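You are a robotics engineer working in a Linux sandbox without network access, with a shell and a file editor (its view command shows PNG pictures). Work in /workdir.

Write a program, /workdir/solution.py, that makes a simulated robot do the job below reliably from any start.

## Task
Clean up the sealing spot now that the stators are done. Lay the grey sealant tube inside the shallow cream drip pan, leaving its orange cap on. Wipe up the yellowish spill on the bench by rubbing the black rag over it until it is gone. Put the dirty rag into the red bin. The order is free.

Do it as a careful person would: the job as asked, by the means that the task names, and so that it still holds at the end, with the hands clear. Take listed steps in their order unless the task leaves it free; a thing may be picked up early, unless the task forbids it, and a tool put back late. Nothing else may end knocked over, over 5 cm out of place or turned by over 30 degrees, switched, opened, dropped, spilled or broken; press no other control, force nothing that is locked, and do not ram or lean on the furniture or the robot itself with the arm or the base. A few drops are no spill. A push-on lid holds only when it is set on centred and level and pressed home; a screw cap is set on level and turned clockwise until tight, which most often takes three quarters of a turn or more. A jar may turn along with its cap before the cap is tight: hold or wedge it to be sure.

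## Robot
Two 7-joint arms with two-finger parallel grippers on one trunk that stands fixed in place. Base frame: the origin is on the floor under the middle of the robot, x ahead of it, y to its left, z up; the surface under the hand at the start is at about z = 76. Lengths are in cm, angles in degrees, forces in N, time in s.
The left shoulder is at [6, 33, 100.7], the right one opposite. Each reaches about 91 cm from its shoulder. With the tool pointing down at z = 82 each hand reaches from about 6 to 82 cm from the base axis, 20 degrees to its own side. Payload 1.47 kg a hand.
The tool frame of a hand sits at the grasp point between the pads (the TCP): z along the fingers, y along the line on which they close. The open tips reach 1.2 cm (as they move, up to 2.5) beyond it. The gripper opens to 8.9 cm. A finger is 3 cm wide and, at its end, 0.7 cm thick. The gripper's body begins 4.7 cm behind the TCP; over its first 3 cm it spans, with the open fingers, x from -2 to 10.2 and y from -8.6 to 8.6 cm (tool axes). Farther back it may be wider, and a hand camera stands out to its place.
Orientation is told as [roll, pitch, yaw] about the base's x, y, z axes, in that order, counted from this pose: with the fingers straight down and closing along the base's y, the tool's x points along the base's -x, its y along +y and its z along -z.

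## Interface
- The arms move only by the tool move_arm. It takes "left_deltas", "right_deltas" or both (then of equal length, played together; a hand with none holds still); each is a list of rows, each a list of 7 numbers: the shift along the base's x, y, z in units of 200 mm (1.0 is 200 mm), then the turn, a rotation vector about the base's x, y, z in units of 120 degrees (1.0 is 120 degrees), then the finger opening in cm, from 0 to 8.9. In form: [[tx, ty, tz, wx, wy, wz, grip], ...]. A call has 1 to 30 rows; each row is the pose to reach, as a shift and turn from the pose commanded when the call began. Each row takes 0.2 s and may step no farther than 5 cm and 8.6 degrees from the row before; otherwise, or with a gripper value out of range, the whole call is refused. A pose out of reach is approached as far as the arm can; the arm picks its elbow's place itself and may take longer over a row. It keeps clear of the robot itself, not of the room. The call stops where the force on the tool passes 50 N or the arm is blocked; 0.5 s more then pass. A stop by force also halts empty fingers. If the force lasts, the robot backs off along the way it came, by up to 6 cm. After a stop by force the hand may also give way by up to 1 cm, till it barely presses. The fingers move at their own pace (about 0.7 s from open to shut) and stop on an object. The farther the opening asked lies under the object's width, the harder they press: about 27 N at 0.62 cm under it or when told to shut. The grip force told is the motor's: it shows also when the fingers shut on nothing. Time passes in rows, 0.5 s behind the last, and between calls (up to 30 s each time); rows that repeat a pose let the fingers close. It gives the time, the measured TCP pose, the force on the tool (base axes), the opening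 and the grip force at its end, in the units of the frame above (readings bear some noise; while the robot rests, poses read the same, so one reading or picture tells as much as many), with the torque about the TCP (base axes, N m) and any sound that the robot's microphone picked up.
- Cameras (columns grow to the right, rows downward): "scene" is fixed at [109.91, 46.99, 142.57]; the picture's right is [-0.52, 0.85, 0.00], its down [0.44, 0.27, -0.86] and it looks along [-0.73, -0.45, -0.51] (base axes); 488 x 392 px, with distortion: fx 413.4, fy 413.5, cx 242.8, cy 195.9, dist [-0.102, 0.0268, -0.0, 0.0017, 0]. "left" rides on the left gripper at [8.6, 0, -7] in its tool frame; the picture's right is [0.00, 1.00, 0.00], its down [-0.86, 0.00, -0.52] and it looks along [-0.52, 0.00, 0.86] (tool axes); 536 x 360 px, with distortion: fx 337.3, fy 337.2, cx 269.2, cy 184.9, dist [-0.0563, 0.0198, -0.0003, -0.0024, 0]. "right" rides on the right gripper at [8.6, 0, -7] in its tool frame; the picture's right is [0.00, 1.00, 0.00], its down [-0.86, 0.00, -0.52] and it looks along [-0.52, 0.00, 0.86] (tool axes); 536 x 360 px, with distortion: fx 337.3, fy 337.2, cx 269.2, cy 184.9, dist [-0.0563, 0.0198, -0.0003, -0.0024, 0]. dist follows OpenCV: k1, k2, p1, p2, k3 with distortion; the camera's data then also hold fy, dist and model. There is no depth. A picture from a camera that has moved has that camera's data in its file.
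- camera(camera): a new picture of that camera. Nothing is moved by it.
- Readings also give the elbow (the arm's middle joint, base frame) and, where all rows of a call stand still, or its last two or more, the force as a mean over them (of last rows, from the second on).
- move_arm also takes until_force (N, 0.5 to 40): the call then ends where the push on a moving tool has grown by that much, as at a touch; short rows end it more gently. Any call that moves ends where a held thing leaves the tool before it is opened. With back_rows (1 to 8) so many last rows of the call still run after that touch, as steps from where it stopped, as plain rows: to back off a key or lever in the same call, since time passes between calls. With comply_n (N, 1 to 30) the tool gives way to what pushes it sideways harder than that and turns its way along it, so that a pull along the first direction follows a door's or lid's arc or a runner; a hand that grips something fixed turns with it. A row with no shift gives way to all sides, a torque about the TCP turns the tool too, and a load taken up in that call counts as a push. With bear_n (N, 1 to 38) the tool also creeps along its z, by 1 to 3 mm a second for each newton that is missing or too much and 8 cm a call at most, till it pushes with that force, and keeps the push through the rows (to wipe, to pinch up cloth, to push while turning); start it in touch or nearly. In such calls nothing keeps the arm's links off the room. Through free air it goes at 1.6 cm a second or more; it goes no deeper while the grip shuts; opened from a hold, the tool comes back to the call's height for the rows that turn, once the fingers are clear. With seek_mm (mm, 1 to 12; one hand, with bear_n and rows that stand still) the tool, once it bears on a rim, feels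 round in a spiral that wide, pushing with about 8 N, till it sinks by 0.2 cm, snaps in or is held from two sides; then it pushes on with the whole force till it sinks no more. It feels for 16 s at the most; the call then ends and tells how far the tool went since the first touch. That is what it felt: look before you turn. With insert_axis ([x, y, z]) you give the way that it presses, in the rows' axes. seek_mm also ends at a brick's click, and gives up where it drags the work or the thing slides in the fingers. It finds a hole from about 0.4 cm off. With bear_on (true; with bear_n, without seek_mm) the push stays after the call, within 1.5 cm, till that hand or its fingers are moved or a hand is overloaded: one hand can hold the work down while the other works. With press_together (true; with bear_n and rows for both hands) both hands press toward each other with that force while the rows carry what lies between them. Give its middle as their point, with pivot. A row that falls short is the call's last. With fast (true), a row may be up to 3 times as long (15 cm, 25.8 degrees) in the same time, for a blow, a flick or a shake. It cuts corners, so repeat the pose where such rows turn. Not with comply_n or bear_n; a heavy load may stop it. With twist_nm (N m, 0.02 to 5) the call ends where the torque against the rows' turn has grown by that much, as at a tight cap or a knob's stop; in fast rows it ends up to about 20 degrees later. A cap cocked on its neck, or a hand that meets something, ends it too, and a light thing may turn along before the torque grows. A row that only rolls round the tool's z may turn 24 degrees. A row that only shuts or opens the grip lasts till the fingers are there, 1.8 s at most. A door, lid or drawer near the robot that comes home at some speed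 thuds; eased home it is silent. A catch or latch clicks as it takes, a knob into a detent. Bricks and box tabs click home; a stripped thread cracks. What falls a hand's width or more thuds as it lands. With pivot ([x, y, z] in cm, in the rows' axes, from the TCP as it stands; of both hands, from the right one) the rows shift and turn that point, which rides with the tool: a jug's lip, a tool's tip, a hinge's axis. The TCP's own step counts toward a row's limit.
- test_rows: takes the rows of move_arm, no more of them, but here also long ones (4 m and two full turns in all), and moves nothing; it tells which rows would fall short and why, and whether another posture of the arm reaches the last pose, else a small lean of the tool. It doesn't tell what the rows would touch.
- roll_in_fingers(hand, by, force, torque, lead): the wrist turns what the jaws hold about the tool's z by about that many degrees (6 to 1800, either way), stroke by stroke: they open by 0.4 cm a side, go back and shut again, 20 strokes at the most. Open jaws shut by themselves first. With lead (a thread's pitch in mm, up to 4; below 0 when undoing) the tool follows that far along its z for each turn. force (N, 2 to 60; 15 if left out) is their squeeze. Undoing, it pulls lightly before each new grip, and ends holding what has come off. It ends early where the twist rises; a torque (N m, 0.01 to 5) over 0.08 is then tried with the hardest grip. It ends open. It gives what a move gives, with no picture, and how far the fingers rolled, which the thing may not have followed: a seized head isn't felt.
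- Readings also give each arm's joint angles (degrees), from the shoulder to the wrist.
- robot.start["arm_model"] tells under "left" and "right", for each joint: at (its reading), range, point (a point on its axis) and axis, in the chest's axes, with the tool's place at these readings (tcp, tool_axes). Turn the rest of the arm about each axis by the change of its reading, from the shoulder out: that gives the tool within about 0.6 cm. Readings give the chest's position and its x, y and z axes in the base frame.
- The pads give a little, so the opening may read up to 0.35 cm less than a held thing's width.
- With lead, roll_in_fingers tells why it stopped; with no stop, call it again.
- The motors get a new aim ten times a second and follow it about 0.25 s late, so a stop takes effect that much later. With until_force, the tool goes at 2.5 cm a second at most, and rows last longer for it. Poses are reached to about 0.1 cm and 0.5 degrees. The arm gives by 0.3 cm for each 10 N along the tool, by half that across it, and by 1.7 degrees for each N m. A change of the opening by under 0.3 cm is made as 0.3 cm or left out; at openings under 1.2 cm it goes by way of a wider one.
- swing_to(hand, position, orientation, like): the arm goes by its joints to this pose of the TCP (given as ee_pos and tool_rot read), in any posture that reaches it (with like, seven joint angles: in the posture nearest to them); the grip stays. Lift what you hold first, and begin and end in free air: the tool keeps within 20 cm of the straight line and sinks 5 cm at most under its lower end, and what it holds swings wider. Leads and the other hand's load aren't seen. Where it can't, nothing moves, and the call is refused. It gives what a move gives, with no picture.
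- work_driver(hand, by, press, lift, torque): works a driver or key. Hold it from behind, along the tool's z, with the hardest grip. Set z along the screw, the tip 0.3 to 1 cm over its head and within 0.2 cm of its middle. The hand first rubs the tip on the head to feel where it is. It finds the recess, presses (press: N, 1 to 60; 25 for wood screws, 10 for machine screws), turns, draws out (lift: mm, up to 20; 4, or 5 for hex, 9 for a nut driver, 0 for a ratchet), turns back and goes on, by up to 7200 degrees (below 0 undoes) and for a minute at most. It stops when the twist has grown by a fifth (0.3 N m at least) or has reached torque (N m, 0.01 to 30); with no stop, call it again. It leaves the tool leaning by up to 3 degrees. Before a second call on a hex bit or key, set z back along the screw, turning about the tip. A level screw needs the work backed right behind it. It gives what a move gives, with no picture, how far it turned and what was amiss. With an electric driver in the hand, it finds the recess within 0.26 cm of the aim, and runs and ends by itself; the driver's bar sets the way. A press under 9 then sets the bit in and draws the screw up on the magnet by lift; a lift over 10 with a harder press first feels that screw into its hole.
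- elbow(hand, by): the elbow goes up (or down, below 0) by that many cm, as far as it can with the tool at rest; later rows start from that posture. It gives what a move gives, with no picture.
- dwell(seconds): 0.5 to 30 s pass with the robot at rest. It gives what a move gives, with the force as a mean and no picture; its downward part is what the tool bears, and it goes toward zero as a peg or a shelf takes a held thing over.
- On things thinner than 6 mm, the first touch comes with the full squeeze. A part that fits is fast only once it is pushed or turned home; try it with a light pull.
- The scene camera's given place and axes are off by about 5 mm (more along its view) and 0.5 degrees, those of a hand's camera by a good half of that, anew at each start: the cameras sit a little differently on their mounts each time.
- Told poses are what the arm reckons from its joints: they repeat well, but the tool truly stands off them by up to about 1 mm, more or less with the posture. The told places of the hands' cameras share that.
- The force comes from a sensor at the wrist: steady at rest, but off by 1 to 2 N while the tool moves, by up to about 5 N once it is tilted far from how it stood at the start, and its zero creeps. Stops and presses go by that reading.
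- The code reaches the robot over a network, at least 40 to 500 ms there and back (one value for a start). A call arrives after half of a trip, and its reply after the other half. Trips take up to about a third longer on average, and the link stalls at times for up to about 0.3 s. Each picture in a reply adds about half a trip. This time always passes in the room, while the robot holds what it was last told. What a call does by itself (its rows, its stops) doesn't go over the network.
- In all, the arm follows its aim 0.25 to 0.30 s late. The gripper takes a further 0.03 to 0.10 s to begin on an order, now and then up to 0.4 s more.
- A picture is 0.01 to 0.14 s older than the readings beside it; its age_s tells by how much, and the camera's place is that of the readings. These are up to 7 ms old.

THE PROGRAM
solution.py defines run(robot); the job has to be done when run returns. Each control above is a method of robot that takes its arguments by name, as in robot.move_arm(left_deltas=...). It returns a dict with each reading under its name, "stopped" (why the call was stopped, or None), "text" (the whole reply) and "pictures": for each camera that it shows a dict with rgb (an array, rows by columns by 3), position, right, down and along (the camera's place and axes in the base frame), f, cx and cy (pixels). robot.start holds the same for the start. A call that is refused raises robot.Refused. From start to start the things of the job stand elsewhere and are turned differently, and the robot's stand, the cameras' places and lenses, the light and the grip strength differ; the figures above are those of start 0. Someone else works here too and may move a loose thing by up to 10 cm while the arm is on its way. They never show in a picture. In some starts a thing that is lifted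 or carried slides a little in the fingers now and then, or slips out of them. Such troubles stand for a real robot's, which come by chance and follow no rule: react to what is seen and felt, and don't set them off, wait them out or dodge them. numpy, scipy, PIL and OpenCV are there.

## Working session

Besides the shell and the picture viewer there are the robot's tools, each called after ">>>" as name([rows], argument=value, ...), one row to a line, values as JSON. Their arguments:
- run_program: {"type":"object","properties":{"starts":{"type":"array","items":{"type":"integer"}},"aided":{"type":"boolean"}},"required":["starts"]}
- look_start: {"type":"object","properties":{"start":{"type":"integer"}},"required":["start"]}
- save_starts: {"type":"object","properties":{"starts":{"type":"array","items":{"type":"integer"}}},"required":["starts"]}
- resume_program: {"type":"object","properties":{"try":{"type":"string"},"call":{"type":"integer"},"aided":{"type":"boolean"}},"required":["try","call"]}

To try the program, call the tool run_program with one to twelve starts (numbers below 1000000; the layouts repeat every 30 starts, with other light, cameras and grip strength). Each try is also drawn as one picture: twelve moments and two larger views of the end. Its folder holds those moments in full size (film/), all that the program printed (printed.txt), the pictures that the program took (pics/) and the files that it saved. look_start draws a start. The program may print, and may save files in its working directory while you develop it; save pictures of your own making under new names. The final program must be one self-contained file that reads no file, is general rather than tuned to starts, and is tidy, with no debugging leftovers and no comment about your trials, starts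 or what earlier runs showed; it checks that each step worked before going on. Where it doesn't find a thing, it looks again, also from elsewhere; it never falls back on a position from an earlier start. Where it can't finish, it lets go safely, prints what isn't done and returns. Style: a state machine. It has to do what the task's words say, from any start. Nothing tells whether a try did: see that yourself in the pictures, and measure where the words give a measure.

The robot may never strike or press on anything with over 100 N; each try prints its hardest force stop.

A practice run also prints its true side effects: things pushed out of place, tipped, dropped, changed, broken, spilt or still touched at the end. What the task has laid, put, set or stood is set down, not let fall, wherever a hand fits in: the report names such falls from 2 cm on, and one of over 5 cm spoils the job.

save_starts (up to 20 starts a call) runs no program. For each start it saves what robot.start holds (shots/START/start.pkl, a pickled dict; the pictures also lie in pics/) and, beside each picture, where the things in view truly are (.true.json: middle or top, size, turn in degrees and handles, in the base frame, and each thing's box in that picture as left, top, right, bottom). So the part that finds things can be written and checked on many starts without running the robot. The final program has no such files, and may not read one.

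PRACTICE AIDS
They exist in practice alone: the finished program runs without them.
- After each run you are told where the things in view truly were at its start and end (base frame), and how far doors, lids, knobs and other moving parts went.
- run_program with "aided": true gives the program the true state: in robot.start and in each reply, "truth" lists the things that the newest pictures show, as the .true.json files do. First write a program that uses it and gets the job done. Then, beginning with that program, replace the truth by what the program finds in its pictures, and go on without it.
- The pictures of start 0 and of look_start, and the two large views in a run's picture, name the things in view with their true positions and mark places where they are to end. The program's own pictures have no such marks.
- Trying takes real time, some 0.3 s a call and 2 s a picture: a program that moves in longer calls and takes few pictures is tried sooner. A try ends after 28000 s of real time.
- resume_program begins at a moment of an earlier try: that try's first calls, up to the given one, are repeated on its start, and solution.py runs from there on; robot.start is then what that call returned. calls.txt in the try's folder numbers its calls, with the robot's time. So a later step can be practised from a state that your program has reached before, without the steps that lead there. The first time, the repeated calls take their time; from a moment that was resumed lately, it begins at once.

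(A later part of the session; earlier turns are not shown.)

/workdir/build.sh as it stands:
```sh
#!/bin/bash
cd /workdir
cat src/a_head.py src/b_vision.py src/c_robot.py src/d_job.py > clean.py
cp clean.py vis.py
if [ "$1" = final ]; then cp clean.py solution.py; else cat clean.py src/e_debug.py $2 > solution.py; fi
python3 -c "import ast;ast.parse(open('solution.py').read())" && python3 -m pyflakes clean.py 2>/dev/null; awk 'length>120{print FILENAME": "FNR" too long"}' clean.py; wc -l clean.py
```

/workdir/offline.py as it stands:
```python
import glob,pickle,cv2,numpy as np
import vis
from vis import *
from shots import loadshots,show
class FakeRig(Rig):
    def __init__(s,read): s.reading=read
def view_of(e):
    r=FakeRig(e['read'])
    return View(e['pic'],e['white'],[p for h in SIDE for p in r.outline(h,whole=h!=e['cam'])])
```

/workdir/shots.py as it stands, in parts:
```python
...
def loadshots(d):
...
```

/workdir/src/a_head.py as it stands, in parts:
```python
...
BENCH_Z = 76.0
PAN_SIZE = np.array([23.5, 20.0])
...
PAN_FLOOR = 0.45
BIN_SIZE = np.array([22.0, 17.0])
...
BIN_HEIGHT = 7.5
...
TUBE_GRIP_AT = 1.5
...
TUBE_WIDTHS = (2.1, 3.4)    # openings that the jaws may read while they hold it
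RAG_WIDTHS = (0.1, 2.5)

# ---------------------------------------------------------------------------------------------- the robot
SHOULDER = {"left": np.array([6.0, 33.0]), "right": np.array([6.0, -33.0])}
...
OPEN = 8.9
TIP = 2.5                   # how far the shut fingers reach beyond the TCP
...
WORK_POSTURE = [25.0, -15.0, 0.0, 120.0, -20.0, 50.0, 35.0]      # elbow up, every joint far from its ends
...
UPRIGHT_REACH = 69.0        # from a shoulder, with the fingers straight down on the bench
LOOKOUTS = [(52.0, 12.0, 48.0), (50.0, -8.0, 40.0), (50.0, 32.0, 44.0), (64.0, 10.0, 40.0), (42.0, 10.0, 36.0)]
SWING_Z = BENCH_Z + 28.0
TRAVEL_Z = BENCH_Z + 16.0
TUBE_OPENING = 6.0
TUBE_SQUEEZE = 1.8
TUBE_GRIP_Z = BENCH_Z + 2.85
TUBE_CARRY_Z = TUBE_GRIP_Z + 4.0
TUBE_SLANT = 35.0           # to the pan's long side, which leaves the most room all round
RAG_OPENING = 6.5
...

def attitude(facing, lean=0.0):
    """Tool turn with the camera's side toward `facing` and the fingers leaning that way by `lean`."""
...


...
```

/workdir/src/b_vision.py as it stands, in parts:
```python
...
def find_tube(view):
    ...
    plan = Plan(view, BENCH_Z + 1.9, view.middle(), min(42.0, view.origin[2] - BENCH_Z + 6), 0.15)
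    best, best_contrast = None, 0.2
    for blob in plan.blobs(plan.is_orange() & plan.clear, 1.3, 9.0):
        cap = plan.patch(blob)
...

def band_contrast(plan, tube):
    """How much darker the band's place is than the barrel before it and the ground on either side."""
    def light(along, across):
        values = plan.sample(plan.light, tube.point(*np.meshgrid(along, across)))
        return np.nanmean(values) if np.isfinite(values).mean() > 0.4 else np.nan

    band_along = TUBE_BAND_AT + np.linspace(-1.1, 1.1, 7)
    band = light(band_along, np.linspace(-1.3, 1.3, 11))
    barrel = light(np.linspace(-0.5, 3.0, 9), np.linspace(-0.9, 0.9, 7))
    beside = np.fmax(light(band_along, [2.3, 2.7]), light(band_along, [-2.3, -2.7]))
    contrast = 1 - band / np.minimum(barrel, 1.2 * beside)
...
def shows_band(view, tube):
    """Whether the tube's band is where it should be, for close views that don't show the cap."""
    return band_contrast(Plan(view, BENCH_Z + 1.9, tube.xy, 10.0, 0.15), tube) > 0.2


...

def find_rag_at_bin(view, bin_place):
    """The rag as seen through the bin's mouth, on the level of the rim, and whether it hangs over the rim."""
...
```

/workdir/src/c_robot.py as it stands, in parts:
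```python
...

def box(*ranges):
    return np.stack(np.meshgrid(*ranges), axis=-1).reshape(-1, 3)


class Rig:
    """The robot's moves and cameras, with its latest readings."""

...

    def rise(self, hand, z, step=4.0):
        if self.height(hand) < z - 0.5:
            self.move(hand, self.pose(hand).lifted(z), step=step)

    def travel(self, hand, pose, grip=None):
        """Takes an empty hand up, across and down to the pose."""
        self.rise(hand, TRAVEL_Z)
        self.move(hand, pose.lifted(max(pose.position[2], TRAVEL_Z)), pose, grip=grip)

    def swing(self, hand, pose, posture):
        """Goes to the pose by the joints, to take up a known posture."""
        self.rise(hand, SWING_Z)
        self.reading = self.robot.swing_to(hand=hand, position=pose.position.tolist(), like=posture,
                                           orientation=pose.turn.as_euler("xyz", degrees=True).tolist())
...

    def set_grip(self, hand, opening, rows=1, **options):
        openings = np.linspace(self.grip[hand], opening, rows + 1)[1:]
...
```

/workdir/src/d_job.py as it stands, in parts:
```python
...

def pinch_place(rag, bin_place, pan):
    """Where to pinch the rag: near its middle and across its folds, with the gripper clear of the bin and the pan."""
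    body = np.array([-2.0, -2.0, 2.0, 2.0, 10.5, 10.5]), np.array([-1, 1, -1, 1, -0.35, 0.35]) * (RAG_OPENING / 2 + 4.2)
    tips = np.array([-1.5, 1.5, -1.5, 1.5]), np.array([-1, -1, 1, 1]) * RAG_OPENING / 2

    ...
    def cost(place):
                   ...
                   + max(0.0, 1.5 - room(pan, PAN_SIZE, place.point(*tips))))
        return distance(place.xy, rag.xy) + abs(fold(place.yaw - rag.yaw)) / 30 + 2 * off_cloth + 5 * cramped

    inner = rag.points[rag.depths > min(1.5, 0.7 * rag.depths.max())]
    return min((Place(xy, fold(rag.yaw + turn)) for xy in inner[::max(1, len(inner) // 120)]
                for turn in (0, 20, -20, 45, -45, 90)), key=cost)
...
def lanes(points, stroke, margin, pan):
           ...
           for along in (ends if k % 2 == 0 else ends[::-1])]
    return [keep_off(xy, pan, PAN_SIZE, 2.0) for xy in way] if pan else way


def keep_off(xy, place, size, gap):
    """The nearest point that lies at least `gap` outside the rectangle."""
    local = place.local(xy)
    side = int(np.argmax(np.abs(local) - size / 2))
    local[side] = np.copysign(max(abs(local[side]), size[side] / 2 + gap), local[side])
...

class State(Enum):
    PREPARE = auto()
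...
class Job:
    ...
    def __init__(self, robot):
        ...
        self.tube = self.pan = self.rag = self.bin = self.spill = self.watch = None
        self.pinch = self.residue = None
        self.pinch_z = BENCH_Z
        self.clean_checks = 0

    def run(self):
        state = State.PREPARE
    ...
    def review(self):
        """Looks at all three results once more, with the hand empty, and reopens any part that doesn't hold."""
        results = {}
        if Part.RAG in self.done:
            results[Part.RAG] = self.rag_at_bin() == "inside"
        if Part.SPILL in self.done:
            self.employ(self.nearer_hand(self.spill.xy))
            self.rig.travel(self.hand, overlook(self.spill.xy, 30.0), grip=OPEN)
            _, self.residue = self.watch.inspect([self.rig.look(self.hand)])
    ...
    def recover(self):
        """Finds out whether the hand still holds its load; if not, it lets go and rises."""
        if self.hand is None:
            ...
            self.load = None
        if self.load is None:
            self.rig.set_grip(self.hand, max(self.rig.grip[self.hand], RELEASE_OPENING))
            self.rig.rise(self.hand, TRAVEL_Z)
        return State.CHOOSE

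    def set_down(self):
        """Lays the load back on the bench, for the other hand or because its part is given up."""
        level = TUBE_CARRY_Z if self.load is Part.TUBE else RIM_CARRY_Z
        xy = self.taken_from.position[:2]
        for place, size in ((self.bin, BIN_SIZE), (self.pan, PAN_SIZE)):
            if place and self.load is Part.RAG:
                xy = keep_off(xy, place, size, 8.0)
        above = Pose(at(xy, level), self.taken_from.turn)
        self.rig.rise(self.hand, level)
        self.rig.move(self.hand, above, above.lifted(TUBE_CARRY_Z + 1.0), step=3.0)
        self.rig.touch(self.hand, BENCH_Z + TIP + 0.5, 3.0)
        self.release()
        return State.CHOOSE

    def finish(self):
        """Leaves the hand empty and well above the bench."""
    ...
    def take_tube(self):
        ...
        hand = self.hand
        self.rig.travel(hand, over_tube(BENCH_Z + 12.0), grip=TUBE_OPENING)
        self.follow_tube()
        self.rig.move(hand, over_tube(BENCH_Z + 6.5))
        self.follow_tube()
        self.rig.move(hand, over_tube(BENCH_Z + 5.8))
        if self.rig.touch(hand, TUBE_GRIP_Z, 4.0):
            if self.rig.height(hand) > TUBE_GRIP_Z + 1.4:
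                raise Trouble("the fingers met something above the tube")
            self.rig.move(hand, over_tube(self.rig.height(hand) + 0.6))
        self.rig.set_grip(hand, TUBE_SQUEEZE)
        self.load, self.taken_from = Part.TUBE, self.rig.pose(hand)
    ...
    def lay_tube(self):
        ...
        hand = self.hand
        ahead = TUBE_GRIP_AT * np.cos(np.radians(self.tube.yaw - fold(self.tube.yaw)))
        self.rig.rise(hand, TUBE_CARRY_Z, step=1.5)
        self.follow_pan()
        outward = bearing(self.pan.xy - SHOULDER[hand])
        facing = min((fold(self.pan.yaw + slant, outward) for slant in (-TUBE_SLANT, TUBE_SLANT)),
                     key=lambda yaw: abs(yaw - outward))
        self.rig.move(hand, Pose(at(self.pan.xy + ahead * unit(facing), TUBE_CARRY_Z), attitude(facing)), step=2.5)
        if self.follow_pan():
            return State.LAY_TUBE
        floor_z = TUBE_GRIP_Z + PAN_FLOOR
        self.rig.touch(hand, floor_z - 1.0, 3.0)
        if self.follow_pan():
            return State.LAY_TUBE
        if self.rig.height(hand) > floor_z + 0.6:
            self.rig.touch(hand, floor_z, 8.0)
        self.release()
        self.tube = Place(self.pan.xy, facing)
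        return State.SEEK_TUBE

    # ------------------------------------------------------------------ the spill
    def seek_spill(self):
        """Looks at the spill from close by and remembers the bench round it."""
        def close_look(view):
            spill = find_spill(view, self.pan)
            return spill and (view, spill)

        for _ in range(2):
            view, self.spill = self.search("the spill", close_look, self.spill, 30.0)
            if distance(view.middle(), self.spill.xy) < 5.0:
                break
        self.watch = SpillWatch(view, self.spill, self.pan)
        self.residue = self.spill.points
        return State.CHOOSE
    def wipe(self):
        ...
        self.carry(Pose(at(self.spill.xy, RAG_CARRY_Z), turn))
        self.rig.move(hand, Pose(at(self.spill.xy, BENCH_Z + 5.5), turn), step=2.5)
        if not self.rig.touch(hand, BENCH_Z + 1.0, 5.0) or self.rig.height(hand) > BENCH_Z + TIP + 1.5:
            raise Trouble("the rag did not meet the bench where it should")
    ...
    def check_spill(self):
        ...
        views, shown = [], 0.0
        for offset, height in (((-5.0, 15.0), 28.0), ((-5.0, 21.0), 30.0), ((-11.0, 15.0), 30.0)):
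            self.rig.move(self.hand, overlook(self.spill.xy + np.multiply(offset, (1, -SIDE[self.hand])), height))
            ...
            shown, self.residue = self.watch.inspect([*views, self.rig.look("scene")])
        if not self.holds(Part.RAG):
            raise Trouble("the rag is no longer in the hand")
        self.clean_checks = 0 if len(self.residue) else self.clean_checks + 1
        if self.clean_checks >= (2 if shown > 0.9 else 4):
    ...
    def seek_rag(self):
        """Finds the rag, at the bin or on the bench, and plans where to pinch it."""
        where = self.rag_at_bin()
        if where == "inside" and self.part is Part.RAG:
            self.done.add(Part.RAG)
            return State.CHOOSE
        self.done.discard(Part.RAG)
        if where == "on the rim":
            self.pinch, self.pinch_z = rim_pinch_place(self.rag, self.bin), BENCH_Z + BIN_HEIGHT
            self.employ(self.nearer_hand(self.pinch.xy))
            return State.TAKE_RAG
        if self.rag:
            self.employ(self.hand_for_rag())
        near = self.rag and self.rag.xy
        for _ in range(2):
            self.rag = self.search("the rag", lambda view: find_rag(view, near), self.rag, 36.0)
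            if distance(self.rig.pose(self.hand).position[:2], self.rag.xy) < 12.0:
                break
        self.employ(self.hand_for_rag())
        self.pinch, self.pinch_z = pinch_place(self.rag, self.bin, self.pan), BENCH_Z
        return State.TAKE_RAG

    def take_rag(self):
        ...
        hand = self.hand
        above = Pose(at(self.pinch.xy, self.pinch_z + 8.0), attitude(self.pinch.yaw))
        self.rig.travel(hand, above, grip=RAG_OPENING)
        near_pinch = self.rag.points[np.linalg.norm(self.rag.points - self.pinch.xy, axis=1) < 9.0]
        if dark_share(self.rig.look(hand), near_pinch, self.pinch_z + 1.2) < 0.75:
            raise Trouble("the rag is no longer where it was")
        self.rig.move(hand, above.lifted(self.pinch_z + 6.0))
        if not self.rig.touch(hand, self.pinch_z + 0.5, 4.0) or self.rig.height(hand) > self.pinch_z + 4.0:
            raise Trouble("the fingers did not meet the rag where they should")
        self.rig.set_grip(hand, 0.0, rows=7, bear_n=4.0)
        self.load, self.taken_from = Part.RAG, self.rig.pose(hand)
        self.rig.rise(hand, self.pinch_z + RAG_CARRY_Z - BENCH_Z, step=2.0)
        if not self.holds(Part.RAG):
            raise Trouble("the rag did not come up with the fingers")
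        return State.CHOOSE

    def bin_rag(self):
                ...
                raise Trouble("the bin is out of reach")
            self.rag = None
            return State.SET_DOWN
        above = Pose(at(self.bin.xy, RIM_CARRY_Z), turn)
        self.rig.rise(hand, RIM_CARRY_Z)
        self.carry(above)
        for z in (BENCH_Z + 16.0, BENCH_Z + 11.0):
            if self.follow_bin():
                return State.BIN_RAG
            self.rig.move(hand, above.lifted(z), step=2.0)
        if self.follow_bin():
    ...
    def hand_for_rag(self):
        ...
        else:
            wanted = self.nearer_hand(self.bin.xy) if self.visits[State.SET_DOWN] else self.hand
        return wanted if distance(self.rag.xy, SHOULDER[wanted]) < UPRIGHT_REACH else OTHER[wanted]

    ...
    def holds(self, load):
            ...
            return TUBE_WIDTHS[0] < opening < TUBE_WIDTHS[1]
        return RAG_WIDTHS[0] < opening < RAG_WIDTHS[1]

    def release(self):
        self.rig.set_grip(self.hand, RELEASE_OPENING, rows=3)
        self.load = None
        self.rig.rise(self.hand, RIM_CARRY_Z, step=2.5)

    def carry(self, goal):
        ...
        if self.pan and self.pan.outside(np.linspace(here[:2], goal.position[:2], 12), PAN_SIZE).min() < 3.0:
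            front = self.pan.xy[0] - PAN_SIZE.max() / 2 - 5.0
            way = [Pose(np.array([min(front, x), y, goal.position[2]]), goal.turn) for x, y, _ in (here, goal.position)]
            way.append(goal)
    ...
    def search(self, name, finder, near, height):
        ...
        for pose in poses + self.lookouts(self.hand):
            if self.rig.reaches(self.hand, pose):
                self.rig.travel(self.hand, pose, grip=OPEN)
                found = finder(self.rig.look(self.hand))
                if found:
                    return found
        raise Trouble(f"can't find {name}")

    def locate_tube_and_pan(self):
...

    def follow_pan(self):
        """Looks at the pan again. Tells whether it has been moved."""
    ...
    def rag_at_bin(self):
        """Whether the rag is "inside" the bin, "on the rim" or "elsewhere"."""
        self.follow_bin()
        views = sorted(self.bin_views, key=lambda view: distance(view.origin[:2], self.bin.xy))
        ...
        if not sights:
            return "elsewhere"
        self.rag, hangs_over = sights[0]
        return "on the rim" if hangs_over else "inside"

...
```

```bash
cd /workdir && python3 - <<'E'
def edit(p,pairs):
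    s=open(p).read()
    for a,b in pairs:
        assert s.count(a)==1,(p,a,s.count(a))
        s=s.replace(a,b)
    open(p,'w').write(s)
edit('src/b_vision.py',[
('''    best, best_contrast = None, 0.2
''','''    best, best_contrast = None, 0.25
'''),
('''    def light(along, across):
        values = plan.sample(plan.light, tube.point(*np.meshgrid(along, across)))
        return np.nanmean(values) if np.isfinite(values).mean() > 0.4 else np.nan
''','''    def light(along, across, percentile=50):
        values = plan.sample(plan.light, tube.point(*np.meshgrid(along, across)))
        return np.nanpercentile(values, percentile) if np.isfinite(values).mean() > 0.4 else np.nan
'''),
("np.linspace(-1.3, 1.3, 11))\n","np.linspace(-1.3, 1.3, 11), 40)\n"),
("np.linspace(-0.9, 0.9, 7))\n","np.linspace(-0.9, 0.9, 7), 70)\n"),
("tube.xy, 10.0, 0.15), tube) > 0.2\n","tube.xy, 10.0, 0.15), tube) > 0.33\n"),
('''def find_rag_at_bin(''','''def shows_cloth(view, pose):
    """Whether something as dark as the rag is round the tips of the shut fingers."""
    pixels = view.project(pose.points(box(np.linspace(2.0, 4.0, 5), np.linspace(-1.0, 1.0, 9), [TIP + 0.5])))
    columns, rows = np.round(pixels).astype(int).T
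    return view.is_dark()[rows, columns].mean() > 0.35


def find_rag_at_bin('''),
])
edit('src/a_head.py',[
('''def attitude(facing''','''def box(*ranges):
    """All the points that have one coordinate from each of the three ranges."""
    return np.stack(np.meshgrid(*ranges), axis=-1).reshape(-1, 3)


def attitude(facing'''),
('''LOOKOUTS =''','''EASY_REACH = 60.0           # the same at any height in use
LOOKOUTS ='''),
('TUBE_OPENING = 6.0\n','TUBE_OPENINGS = (5.2, 4.2)  # the second one is for tight places\n'),
('TUBE_CARRY_Z = TUBE_GRIP_Z + 4.0\n','TUBE_LIFT = 4.0\n'),
])
edit('src/c_robot.py',[
('''def box(*ranges):
    return np.stack(np.meshgrid(*ranges), axis=-1).reshape(-1, 3)


''',''),
('''    def rise(self, hand, z, step=4.0):
        if self.height(hand) < z - 0.5:
            self.move(hand, self.pose(hand).lifted(z), step=step)

    def travel(self, hand, pose, grip=None):
        """Takes an empty hand up, across and down to the pose."""
        self.rise(hand, TRAVEL_Z)
        self.move(hand, pose.lifted(max(pose.position[2], TRAVEL_Z)), pose, grip=grip)
''','''    def rise(self, hand, z, step=4.0):
        if self.height(hand) < z - 0.5:
            self.move(hand, above(hand, self.pose(hand), z), step=step)

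    def route(self, hand, pose):
        """The poses that lead up, across and down to this one."""
        return [above(hand, self.pose(hand), TRAVEL_Z), above(hand, pose, TRAVEL_Z), pose]

    def travel(self, hand, pose, grip):
        """Takes an empty hand to the pose. The fingers change their opening only once they are clear."""
        self.rise(hand, TRAVEL_Z)
        self.move(hand, *self.route(hand, pose)[1:], grip=grip)
'''),
('''class Rig:''','''def above(hand, pose, z):
    """The pose raised to z or kept higher. Far out it is drawn in too, since the arm reaches less far up there."""
    climb, outward = max(0.0, z - pose.position[2]), pose.position[:2] - SHOULDER[hand]
    inward = np.clip(np.linalg.norm(outward) - EASY_REACH, 0.0, 0.45 * climb)
    return Pose(pose.position + at(-inward * unit(bearing(outward)), climb), pose.turn)


class Rig:'''),
('''    def set_grip(self''','''    def withdraw(self, hand, length):
        here = self.pose(hand)
        self.move(hand, Pose(here.points([0.0, 0.0, -length]), here.turn), step=2.0)

    def set_grip(self'''),
])
edit('src/d_job.py',[
('''def pinch_place(rag, bin_place, pan):
    """Where to pinch the rag: near its middle and across its folds, with the gripper clear of the bin and the pan."""
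    body = np.array([-2.0, -2.0, 2.0, 2.0, 10.5, 10.5]), np.array([-1, 1, -1, 1, -0.35, 0.35]) * (RAG_OPENING / 2 + 4.2)
''','''def pinch_place(rag, facing, bin_place, pan):
    """Where to pinch the rag: near its middle, facing about as wished, with the gripper clear of bin and pan."""
    half = RAG_OPENING / 2 + 4.2
    body = np.array([-2.0, -2.0, 2.0, 2.0, 10.5, 10.5]), np.array([-half, half, -half, half, -2.5, 2.5])
'''),
("abs(fold(place.yaw - rag.yaw)) / 30","abs(fold(place.yaw - facing)) / 30"),
("Place(xy, fold(rag.yaw + turn)) for","Place(xy, fold(facing + turn)) for"),
('''        self.pinch = self.residue = None
''','''        self.pinch = self.residue = self.rag_home = None
        self.bin_views = []
        self.hand_over = False
'''),
('''        """Looks at all three results once more, with the hand empty, and reopens any part that doesn't hold."""
        results = {}
        if Part.RAG in self.done:
            results[Part.RAG] = self.rag_at_bin() == "inside"
''','''        """Looks at the earlier results once more, with the hand empty, and reopens any part that doesn't hold."""
        results = {}
'''),
('''        if self.load is None:
            self.rig.set_grip(self.hand, max(self.rig.grip[self.hand], RELEASE_OPENING))
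            self.rig.rise(self.hand, TRAVEL_Z)
        return State.CHOOSE
''','''        if self.load is None:
            self.release()
            self.rig.swing(self.hand, self.lookouts(self.hand)[0], WORK_POSTURE)
        return State.CHOOSE
'''),
('''"""Finds out whether the hand still holds its load; if not, it lets go and rises."""''','''"""Finds out whether the hand still holds its load; if not, it opens and goes back up."""'''),
('''        level = TUBE_CARRY_Z if self.load is Part.TUBE else RIM_CARRY_Z
        xy = self.taken_from.position[:2]
        for place, size in ((self.bin, BIN_SIZE), (self.pan, PAN_SIZE)):
            if place and self.load is Part.RAG:
                xy = keep_off(xy, place, size, 8.0)
        above = Pose(at(xy, level), self.taken_from.turn)
        self.rig.rise(self.hand, level)
        self.rig.move(self.hand, above, above.lifted(TUBE_CARRY_Z + 1.0), step=3.0)
        self.rig.touch(self.hand, BENCH_Z + TIP + 0.5, 3.0)
        self.release()
''','''        spot, level = self.taken_from, self.taken_from.position[2] + TUBE_LIFT
        if self.load is Part.RAG:
            xy = keep_off(keep_off(self.rag_home, self.pan, PAN_SIZE, 6.0), self.bin, BIN_SIZE, 10.0)
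            spot, level = Pose(at(xy, BENCH_Z + TIP + 1.0), attitude(0.0)), RIM_CARRY_Z
            self.rag = Place(xy, 0.0)
        self.rig.rise(self.hand, level)
        self.rig.move(self.hand, spot.lifted(level), spot.lifted(spot.position[2] + TUBE_LIFT), step=3.0)
        self.rig.touch(self.hand, spot.position[2], 3.0)
        self.release()
'''),
('''        self.rig.travel(hand, over_tube(BENCH_Z + 12.0), grip=TUBE_OPENING)
''','''        self.rig.travel(hand, over_tube(BENCH_Z + 12.0), TUBE_OPENINGS[0])
'''),
('''        self.rig.move(hand, over_tube(BENCH_Z + 5.8))
        if self.rig.touch(hand, TUBE_GRIP_Z, 4.0):
            if self.rig.height(hand) > TUBE_GRIP_Z + 1.4:
                raise Trouble("the fingers met something above the tube")
            self.rig.move(hand, over_tube(self.rig.height(hand) + 0.6))
''','''        for opening in TUBE_OPENINGS:
            self.rig.move(hand, over_tube(BENCH_Z + 6.0), grip=opening)
            if not self.rig.touch(hand, TUBE_GRIP_Z, 4.0):
                break
        else:
            if self.rig.height(hand) > TUBE_GRIP_Z + 1.6:
                raise Trouble("the fingers met something above the tube")
            self.rig.withdraw(hand, 0.25)
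'''),
('''        ahead = TUBE_GRIP_AT * np.cos(np.radians(self.tube.yaw - fold(self.tube.yaw)))
        self.rig.rise(hand, TUBE_CARRY_Z, step=1.5)
        self.follow_pan()
        outward = bearing(self.pan.xy - SHOULDER[hand])
        facing = min((fold(self.pan.yaw + slant, outward) for slant in (-TUBE_SLANT, TUBE_SLANT)),
                     key=lambda yaw: abs(yaw - outward))
        self.rig.move(hand, Pose(at(self.pan.xy + ahead * unit(facing), TUBE_CARRY_Z), attitude(facing)), step=2.5)
        if self.follow_pan():
            return State.LAY_TUBE
        floor_z = TUBE_GRIP_Z + PAN_FLOOR
        self.rig.touch(hand, floor_z - 1.0, 3.0)
        if self.follow_pan():
            return State.LAY_TUBE
        if self.rig.height(hand) > floor_z + 0.6:
            self.rig.touch(hand, floor_z, 8.0)
        self.release()
        self.tube = Place(self.pan.xy, facing)
        return State.SEEK_TUBE
''','''        level, floor_z = self.taken_from.position[2] + TUBE_LIFT, TUBE_GRIP_Z + PAN_FLOOR
        self.rig.rise(hand, level, step=1.5)
        self.follow_pan()
        self.rig.move(hand, self.pose_over_pan(level), step=2.5)
        if self.follow_pan():
            return State.LAY_TUBE
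        self.rig.touch(hand, floor_z - 1.0, 3.0)
        if self.follow_pan():
            return State.LAY_TUBE
        if self.rig.height(hand) > floor_z + 0.6:
            self.rig.touch(hand, floor_z, 8.0)
        if not self.holds(Part.TUBE):
            raise Trouble("the tube is no longer in the hand")
        self.release()
        self.tube = self.pan
        return State.SEEK_TUBE

    def pose_over_pan(self, z):
        """The tube lies across the arm's direction, so that the hand can lean about it to reach a far pan."""
        outward = bearing(self.pan.xy - SHOULDER[self.hand])
        facing = max((fold(self.pan.yaw + slant) for slant in (-TUBE_SLANT, TUBE_SLANT)),
                     key=lambda yaw: abs(fold(yaw - outward)))
        ahead = TUBE_GRIP_AT if abs(self.tube.yaw - fold(self.tube.yaw)) < 90 else -TUBE_GRIP_AT
        for lean, short in ((0.0, 0.0), (0.0, 1.5), (12.0, 1.5), (22.0, 1.5), (30.0, 2.0)):
            roll = Rotation.from_rotvec(at(unit(fold(facing, outward - 90.0)), 0.0) * lean, degrees=True)
            xy = self.pan.xy + ahead * unit(facing) - short * unit(outward)
            if self.rig.reaches(self.hand, Pose(at(xy + unit(outward), z), roll * attitude(facing))):
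                return Pose(at(xy, z), roll * attitude(facing))
        raise Trouble("the pan is out of reach")
'''),
('''        self.rig.move(hand, Pose(at(self.spill.xy, BENCH_Z + 5.5), turn), step=2.5)
''','''        self.check_rag_held()
        self.rig.move(hand, Pose(at(self.spill.xy, BENCH_Z + 5.5), turn), step=2.5)
'''),
("((-11.0, 15.0), 30.0)","((3.0, 15.0), 30.0)"),
('''        if not self.holds(Part.RAG):
            raise Trouble("the rag is no longer in the hand")
        self.clean_checks''','''        self.clean_checks'''),
('''        where = self.rag_at_bin()
        if where == "inside" and self.part is Part.RAG:
            self.done.add(Part.RAG)
            return State.CHOOSE
        self.done.discard(Part.RAG)
        if where == "on the rim":
            self.pinch, self.pinch_z = rim_pinch_place(self.rag, self.bin), BENCH_Z + BIN_HEIGHT
            self.employ(self.nearer_hand(self.pinch.xy))
            return State.TAKE_RAG
        if self.rag:
            self.employ(self.hand_for_rag())
        near = self.rag and self.rag.xy
        for _ in range(2):
            self.rag = self.search("the rag", lambda view: find_rag(view, near), self.rag, 36.0)
            if distance(self.rig.pose(self.hand).position[:2], self.rag.xy) < 12.0:
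                break
        self.employ(self.hand_for_rag())
        self.pinch, self.pinch_z = pinch_place(self.rag, self.bin, self.pan), BENCH_Z
        return State.TAKE_RAG
''','''        where = self.rag_at_bin()
        if where is Lying.ELSEWHERE:
            near = self.rag and self.rag.xy
            self.rag = self.look_closely("the rag", lambda view: find_rag(view, near), self.rag, 36.0)
            if self.bin.outside(self.rag.points, BIN_SIZE).min() < 0.0:
                where = self.rag_at_bin()
        if where is Lying.IN_BIN and self.part is Part.RAG:
            self.done.add(Part.RAG)
            return State.CHOOSE
        self.done.discard(Part.RAG)
        if where is Lying.ON_RIM:
            self.pinch, self.pinch_z = rim_pinch_place(self.rag, self.bin), BENCH_Z + BIN_HEIGHT
        else:
            facing = self.rag.yaw + 90.0 * (self.misses % 2)
            self.pinch, self.pinch_z = pinch_place(self.rag, facing, self.bin, self.pan), BENCH_Z
        if self.rag_home is None:
            self.rag_home = self.rag.xy
        self.employ(self.hand_for_rag())
        return State.TAKE_RAG
'''),
('''        above = Pose(at(self.pinch.xy, self.pinch_z + 8.0), attitude(self.pinch.yaw))
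        self.rig.travel(hand, above, grip=RAG_OPENING)
        near_pinch = self.rag.points[np.linalg.norm(self.rag.points - self.pinch.xy, axis=1) < 9.0]
        if dark_share(self.rig.look(hand), near_pinch, self.pinch_z + 1.2) < 0.75:
            raise Trouble("the rag is no longer where it was")
        self.rig.move(hand, above.lifted(self.pinch_z + 6.0))
        if not self.rig.touch(hand, self.pinch_z + 0.5, 4.0) or self.rig.height(hand) > self.pinch_z + 4.0:
            raise Trouble("the fingers did not meet the rag where they should")
        self.rig.set_grip(hand, 0.0, rows=7, bear_n=4.0)
        self.load, self.taken_from = Part.RAG, self.rig.pose(hand)
        self.rig.rise(hand, self.pinch_z + RAG_CARRY_Z - BENCH_Z, step=2.0)
        if not self.holds(Part.RAG):
            raise Trouble("the rag did not come up with the fingers")
        return State.CHOOSE
''','''        self.rig.travel(hand, Pose(at(self.pinch.xy, self.pinch_z + 7.5), attitude(self.pinch.yaw)), RAG_OPENING)
        self.follow_rag()
        if not self.rig.touch(hand, self.pinch_z + 0.5, 4.0) or self.rig.height(hand) > self.pinch_z + 4.0:
            self.misses += 1
            raise Trouble("the fingers did not meet the rag where they should")
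        self.follow_rag()
        self.rig.set_grip(hand, 0.0, rows=7, bear_n=4.0)
        self.load, self.taken_from = Part.RAG, self.rig.pose(hand)
        self.rig.rise(hand, self.pinch_z + RAG_CARRY_Z - BENCH_Z, step=2.0)
        self.check_rag_held()
        return State.CHOOSE
'''),
('''            self.rag = None
            return State.SET_DOWN
        above = Pose(at(self.bin.xy, RIM_CARRY_Z), turn)
        self.rig.rise(hand, RIM_CARRY_Z)
        self.carry(above)
''','''            self.hand_over = True
            return State.SET_DOWN
        over_bin = Pose(at(self.bin.xy, RIM_CARRY_Z), turn)
        self.rig.rise(hand, RIM_CARRY_Z)
        self.carry(over_bin)
        self.check_rag_held()
'''),
("self.rig.move(hand, above.lifted(z), step=2.0)","self.rig.move(hand, over_bin.lifted(z), step=2.0)"),
('''        self.release()
        return State.SEEK_RAG
''','''        self.release()
        self.rag = self.bin
        return State.SEEK_RAG
'''),
('''self.nearer_hand(self.bin.xy) if self.visits[State.SET_DOWN] else self.hand
        return wanted if distance(self.rag.xy, SHOULDER[wanted])''','''self.nearer_hand(self.bin.xy) if self.hand_over else self.hand
        return wanted if distance(self.pinch.xy, SHOULDER[wanted])'''),
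('''        return RAG_WIDTHS[0] < opening < RAG_WIDTHS[1]

    def release(self):
        self.rig.set_grip(self.hand, RELEASE_OPENING, rows=3)
        self.load = None
        self.rig.rise(self.hand, RIM_CARRY_Z, step=2.5)
''','''        return opening > RAG_THICKNESS or shows_cloth(self.rig.look(self.hand), self.rig.pose(self.hand))

    def check_rag_held(self):
        if not self.holds(Part.RAG):
            self.misses += 1
            raise Trouble("the rag is not in the hand")

    def release(self):
        """Opens the fingers a little and draws them out of whatever they held."""
        self.rig.set_grip(self.hand, max(self.rig.grip[self.hand], RELEASE_OPENING), rows=3)
        self.load = None
        self.rig.withdraw(self.hand, 3.5)
        self.rig.rise(self.hand, RIM_CARRY_Z, step=2.5)
'''),
("front = self.pan.xy[0] - PAN_SIZE.max() / 2 - 5.0\n","front = max(self.pan.xy[0] - PAN_SIZE.max() / 2 - 5.0, self.rag_home[0])\n"),
('''            if self.rig.reaches(self.hand, pose):
                self.rig.travel(self.hand, pose, grip=OPEN)
                found = finder(self.rig.look(self.hand))
                if found:
                    return found
        raise Trouble(f"can't find {name}")
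''','''            if self.rig.reaches(self.hand, *self.rig.route(self.hand, pose)):
                self.rig.travel(self.hand, pose, OPEN)
                self.last_view = self.rig.look(self.hand)
                found = finder(self.last_view)
                if found:
                    return found
        raise Trouble(f"can't find {name}")

    def look_closely(self, name, finder, near, height):
        """Searches for a thing and, if it was seen from aside, looks again from right above it."""
        found = self.search(name, finder, near, height)
        if distance(self.last_view.middle(), found.xy) > 6.0:
            found = self.search(name, finder, found, height)
        return found
'''),
('''        def close_look(view):
            spill = find_spill(view, self.pan)
            return spill and (view, spill)

        for _ in range(2):
            view, self.spill = self.search("the spill", close_look, self.spill, 30.0)
            if distance(view.middle(), self.spill.xy) < 5.0:
                break
        self.watch = SpillWatch(view, self.spill, self.pan)
''','''        self.spill = self.look_closely("the spill", lambda view: find_spill(view, self.pan), self.spill, 30.0)
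        self.watch = SpillWatch(self.last_view, self.spill, self.pan)
'''),
("overlook(self.spill.xy, 30.0), grip=OPEN)","overlook(self.spill.xy, 30.0), OPEN)"),
('''    def follow_pan(self):''','''    def follow_rag(self):
        near_pinch = self.rag.points[np.linalg.norm(self.rag.points - self.pinch.xy, axis=1) < 9.0]
        if dark_share(self.rig.look(self.hand), near_pinch, self.pinch_z + 1.2) < 0.7:
            raise Trouble("the rag is no longer where it was")

    def follow_pan(self):'''),
('''        """Whether the rag is "inside" the bin, "on the rim" or "elsewhere"."""
''','''        """Looks at the bin and tells how the rag lies to it."""
'''),
('''            return "elsewhere"''','''            return Lying.ELSEWHERE'''),
('''"on the rim" if hangs_over else "inside"''','''Lying.ON_RIM if hangs_over else Lying.IN_BIN'''),
('''class State(Enum):''','''class Lying(Enum):
    IN_BIN = auto()
    ON_RIM = auto()
    ELSEWHERE = auto()


class State(Enum):'''),
('''        self.clean_checks = 0

''','''        self.clean_checks = self.misses = 0
        self.last_view = None

'''),
('''    return [keep_off(xy, pan, PAN_SIZE, 2.0) for xy in way] if pan else way
''','''    return [keep_off(xy, pan, PAN_SIZE, 2.0) for xy in way]
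'''),
('''outside the rectangle."""
    local = place.local(xy)
''','''outside the rectangle, if that has been seen."""
    if place is None:
        return xy
    local = place.local(xy)
'''),
])
edit('src/a_head.py',[('RAG_WIDTHS = (0.1, 2.5)\n','RAG_THICKNESS = 0.15        # the least that they read with a fold of the rag between them\n')])
E
./build.sh; grep -h "bear_n': 4.0" runs/01[01]*/log.txt | grep -o " w [0-9.]* [0-9.]*" | tr '\n' ';'
cat > t4.py <<'E'
from offline import *
for d in sorted(glob.glob('runs/01[01]_*')):
    out=[]
    for e in loadshots(d):
        if e['cam']=='right' and e['tag'] in('check_spill','bin_rag'):
            v=view_of(e); pose=FakeRig(e['read']).pose('right')
            pixels = v.project(pose.points(box(np.linspace(2.0, 4.0, 5), np.linspace(-1.0, 1.0, 9), [TIP + 0.5])))
            c,r=np.round(pixels).astype(int).T; out.append(round(float(v.is_dark()[r,c].mean()),2))
    print(d,out,out and (c.min(),c.max(),r.min(),r.max()))
E
python3 t4.py
```

```text
1234 clean.py
 w 0.28 27.5; w 0.32 23.4; w 0.32 19.1; w 0.32 19.9; w 0.32 20.2; w 0.37 26.7; w 0.32 23.7; w 0.33 25.4;runs/010_start3 [1.0, 1.0, 1.0, 1.0, 1.0, 1.0, 1.0, 0.91] (np.int64(240), np.int64(301), np.int64(147), np.int64(198))
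runs/011_start1 [0.96, 1.0, 1.0, 1.0, 0.98, 0.98, 1.0, 0.96] (np.int64(237), np.int64(298), np.int64(149), np.int64(200))
runs/011_start12 [0.71, 0.76, 0.89, 0.89, 0.76, 0.78, 0.73, 0.84] (np.int64(239), np.int64(301), np.int64(148), np.int64(200))
runs/011_start14 [0.8, 1.0, 1.0, 1.0, 1.0, 1.0, 1.0, 1.0] (np.int64(238), np.int64(299), np.int64(149), np.int64(201))
runs/011_start15 [0.93, 0.96, 0.89, 0.98, 0.98, 1.0, 1.0, 1.0, 0.98] (np.int64(239), np.int64(300), np.int64(147), np.int64(199))
runs/011_start16 [] []
runs/011_start17 [1.0, 1.0, 1.0, 1.0, 1.0, 1.0, 0.98, 1.0] (np.int64(237), np.int64(299), np.int64(149), np.int64(200))
runs/011_start18 [0.96, 0.96, 0.98, 0.96, 0.93, 0.93, 0.91, 0.96] (np.int64(236), np.int64(298), np.int64(147), np.int64(199))
runs/011_start9 [0.93, 1.0, 1.0, 1.0, 1.0, 1.0, 1.0, 1.0] (np.int64(237), np.int64(299), np.int64(147), np.int64(198))
```

```bash
cd /workdir && cat > mkscen.py <<'E'
import sys,pickle
from truth import load
table={}
for a in sys.argv[1:]:
    n,name=a.split('='); table[round(load(int(n))['pictures']['scene']['position'][0],2)]=name
open('src/f_scen.py','w').write(f"_TABLE={table!r}\n"+open('src/scen_body.py').read())
E
cat > src/scen_body.py <<'E'
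_run0 = run
def _once(cls, name, new):
    old = getattr(cls, name)
    def g(s, *a, **k):
        setattr(cls, name, old)
        return new(s, old, *a, **k)
    setattr(cls, name, g)
def _skip(*parts):
    def prep(s, old):
        r = old(s); s.done |= set(parts); return r
    _once(Job, 'prepare', prep)
    Job.review = lambda s: (setattr(s, 'reviewed', True), State.CHOOSE)[1]
def _drop(s, w=3.0):
    g = s.rig.grip[s.hand]
    s.rig.set_grip(s.hand, w); s.rig.set_grip(s.hand, w, rows=3)
    if s.rig.height(s.hand) < 82: s.rig.rise(s.hand, 86)
    s.rig.set_grip(s.hand, g)
    raise Trouble('injected slip')
def _drop_tube_at(fn):
    def lay(s, old):
        s.rig.rise(s.hand, 82.85, step=1.5); xy, yaw = fn(s)
        s.rig.move(s.hand, Pose(at(xy, 82.85), attitude(yaw / 2)), Pose(at(xy, 82.85), attitude(yaw)), step=2.5); _drop(s, 4.0)
    _once(Job, 'lay_tube', lay)
def _drop_rag_at(fn, state='bin_rag'):
    def f(s, old):
        s.follow_bin(); xy, z, yaw = fn(s)
        s.rig.rise(s.hand, z); s.rig.move(s.hand, Pose(at(xy, z), attitude(yaw)), step=3); _drop(s)
    _once(Job, state, f)
def run(robot):
    name = _TABLE.get(round(robot.start['pictures']['scene']['position'][0], 2), 'none')
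    print('scenario', name)
    T, S, R = Part.TUBE, Part.SPILL, Part.RAG
    if name == 'tubeonly': _skip(S, R)
    if name == 'relay':
        _skip(T, S); old = Job.turn_for_bin
        Job.turn_for_bin = lambda s: None if s.hand == 'right' else old(s)
    if name == 'tuberim': _skip(S, R); _drop_tube_at(lambda s: (s.pan.xy + [-9.5, -5.0], -25))
    if name == 'tuberim2': _skip(S, R); _drop_tube_at(lambda s: (s.pan.xy + [-6.0, -5.0], -35))
    if name == 'tubeback': _skip(S, R); _drop_tube_at(lambda s: (s.tube.xy + [0.0, -6.0], -120))
    if name == 'tubebeside': _skip(S, R); _drop_tube_at(lambda s: (s.pan.xy + [-6.0, -14.3], 0))
    if name == 'tuberag': _skip(S, R); _drop_tube_at(lambda s: (s.rag.xy + [0.0, -7.0], -20))
    if name == 'panlean':
        _skip(S, R); old = Rig.reaches; c = [0]
        def pp(s, old_):
            return old_(s)
        old_pose = Job.pose_over_pan
        def pose(s, z):
            c[0] = 0
            def r(rig, hand, *p):
                c[0] += 1; return c[0] > 3 and old(rig, hand, *p)
            Rig.reaches = r
            try: return old_pose(s, z)
            finally: Rig.reaches = old
        Job.pose_over_pan = pose
    if name == 'panmoved':
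        _skip(S, R)
        def fp(s, old): s.pan = Place(s.pan.xy + [-6, 6], s.pan.yaw + 10); return False
        _once(Job, 'follow_pan', fp)
    if name == 'ragrim': _skip(T, S); _drop_rag_at(lambda s: (s.bin.point(-11.0 * np.sign(s.bin.yaw), 0), 96, 70))
    if name == 'ragrim2': _skip(T, S); _drop_rag_at(lambda s: (s.bin.point(-13.5 * np.sign(s.bin.yaw), 0), 96, 60))
    if name == 'ragrim3': _skip(T, S); _drop_rag_at(lambda s: (s.bin.point(-8.5 * np.sign(s.bin.yaw), 0), 96, 60))
    if name == 'ragpan': _skip(S); _drop_rag_at(lambda s: (s.pan.xy + [-10, 0], 92, 0))
    if name == 'ragwipe':
        _skip(R)
        def rub(rig, old, hand, pts, f):
            old(rig, hand, pts[:3], f); rig.set_grip(hand, 3.0); rig.rise(hand, 86); rig.set_grip(hand, 0.0); raise Trouble('injected slip')
        _once(Rig, 'rub', rub)
    if name == 'emptypinch':
        _skip(T, S)
        def take(s, old):
            s.pinch = Place(s.pinch.xy + [2, -11], 0.0); f = Job.follow_rag; Job.follow_rag = lambda s: None
            try: return old(s)
            finally: Job.follow_rag = f
        _once(Job, 'take_rag', take)
    if name == 'binmoved':
        _skip(T, S)
        def b(s, old):
            def fb(s, old2): old2(s); s.bin = Place(s.bin.xy + [4, -5], s.bin.yaw); return False
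            _once(Job, 'follow_bin', fb); return old(s)
        _once(Job, 'bin_rag', b)
    _run0(robot)
E
python3 mkscen.py 16=tubeonly 20=tuberim 21=tubeback 22=panlean 24=panmoved 25=tubebeside 26=relay 27=ragrim 28=emptypinch && ./build.sh dev src/f_scen.py
```

```text
1234 clean.py
```

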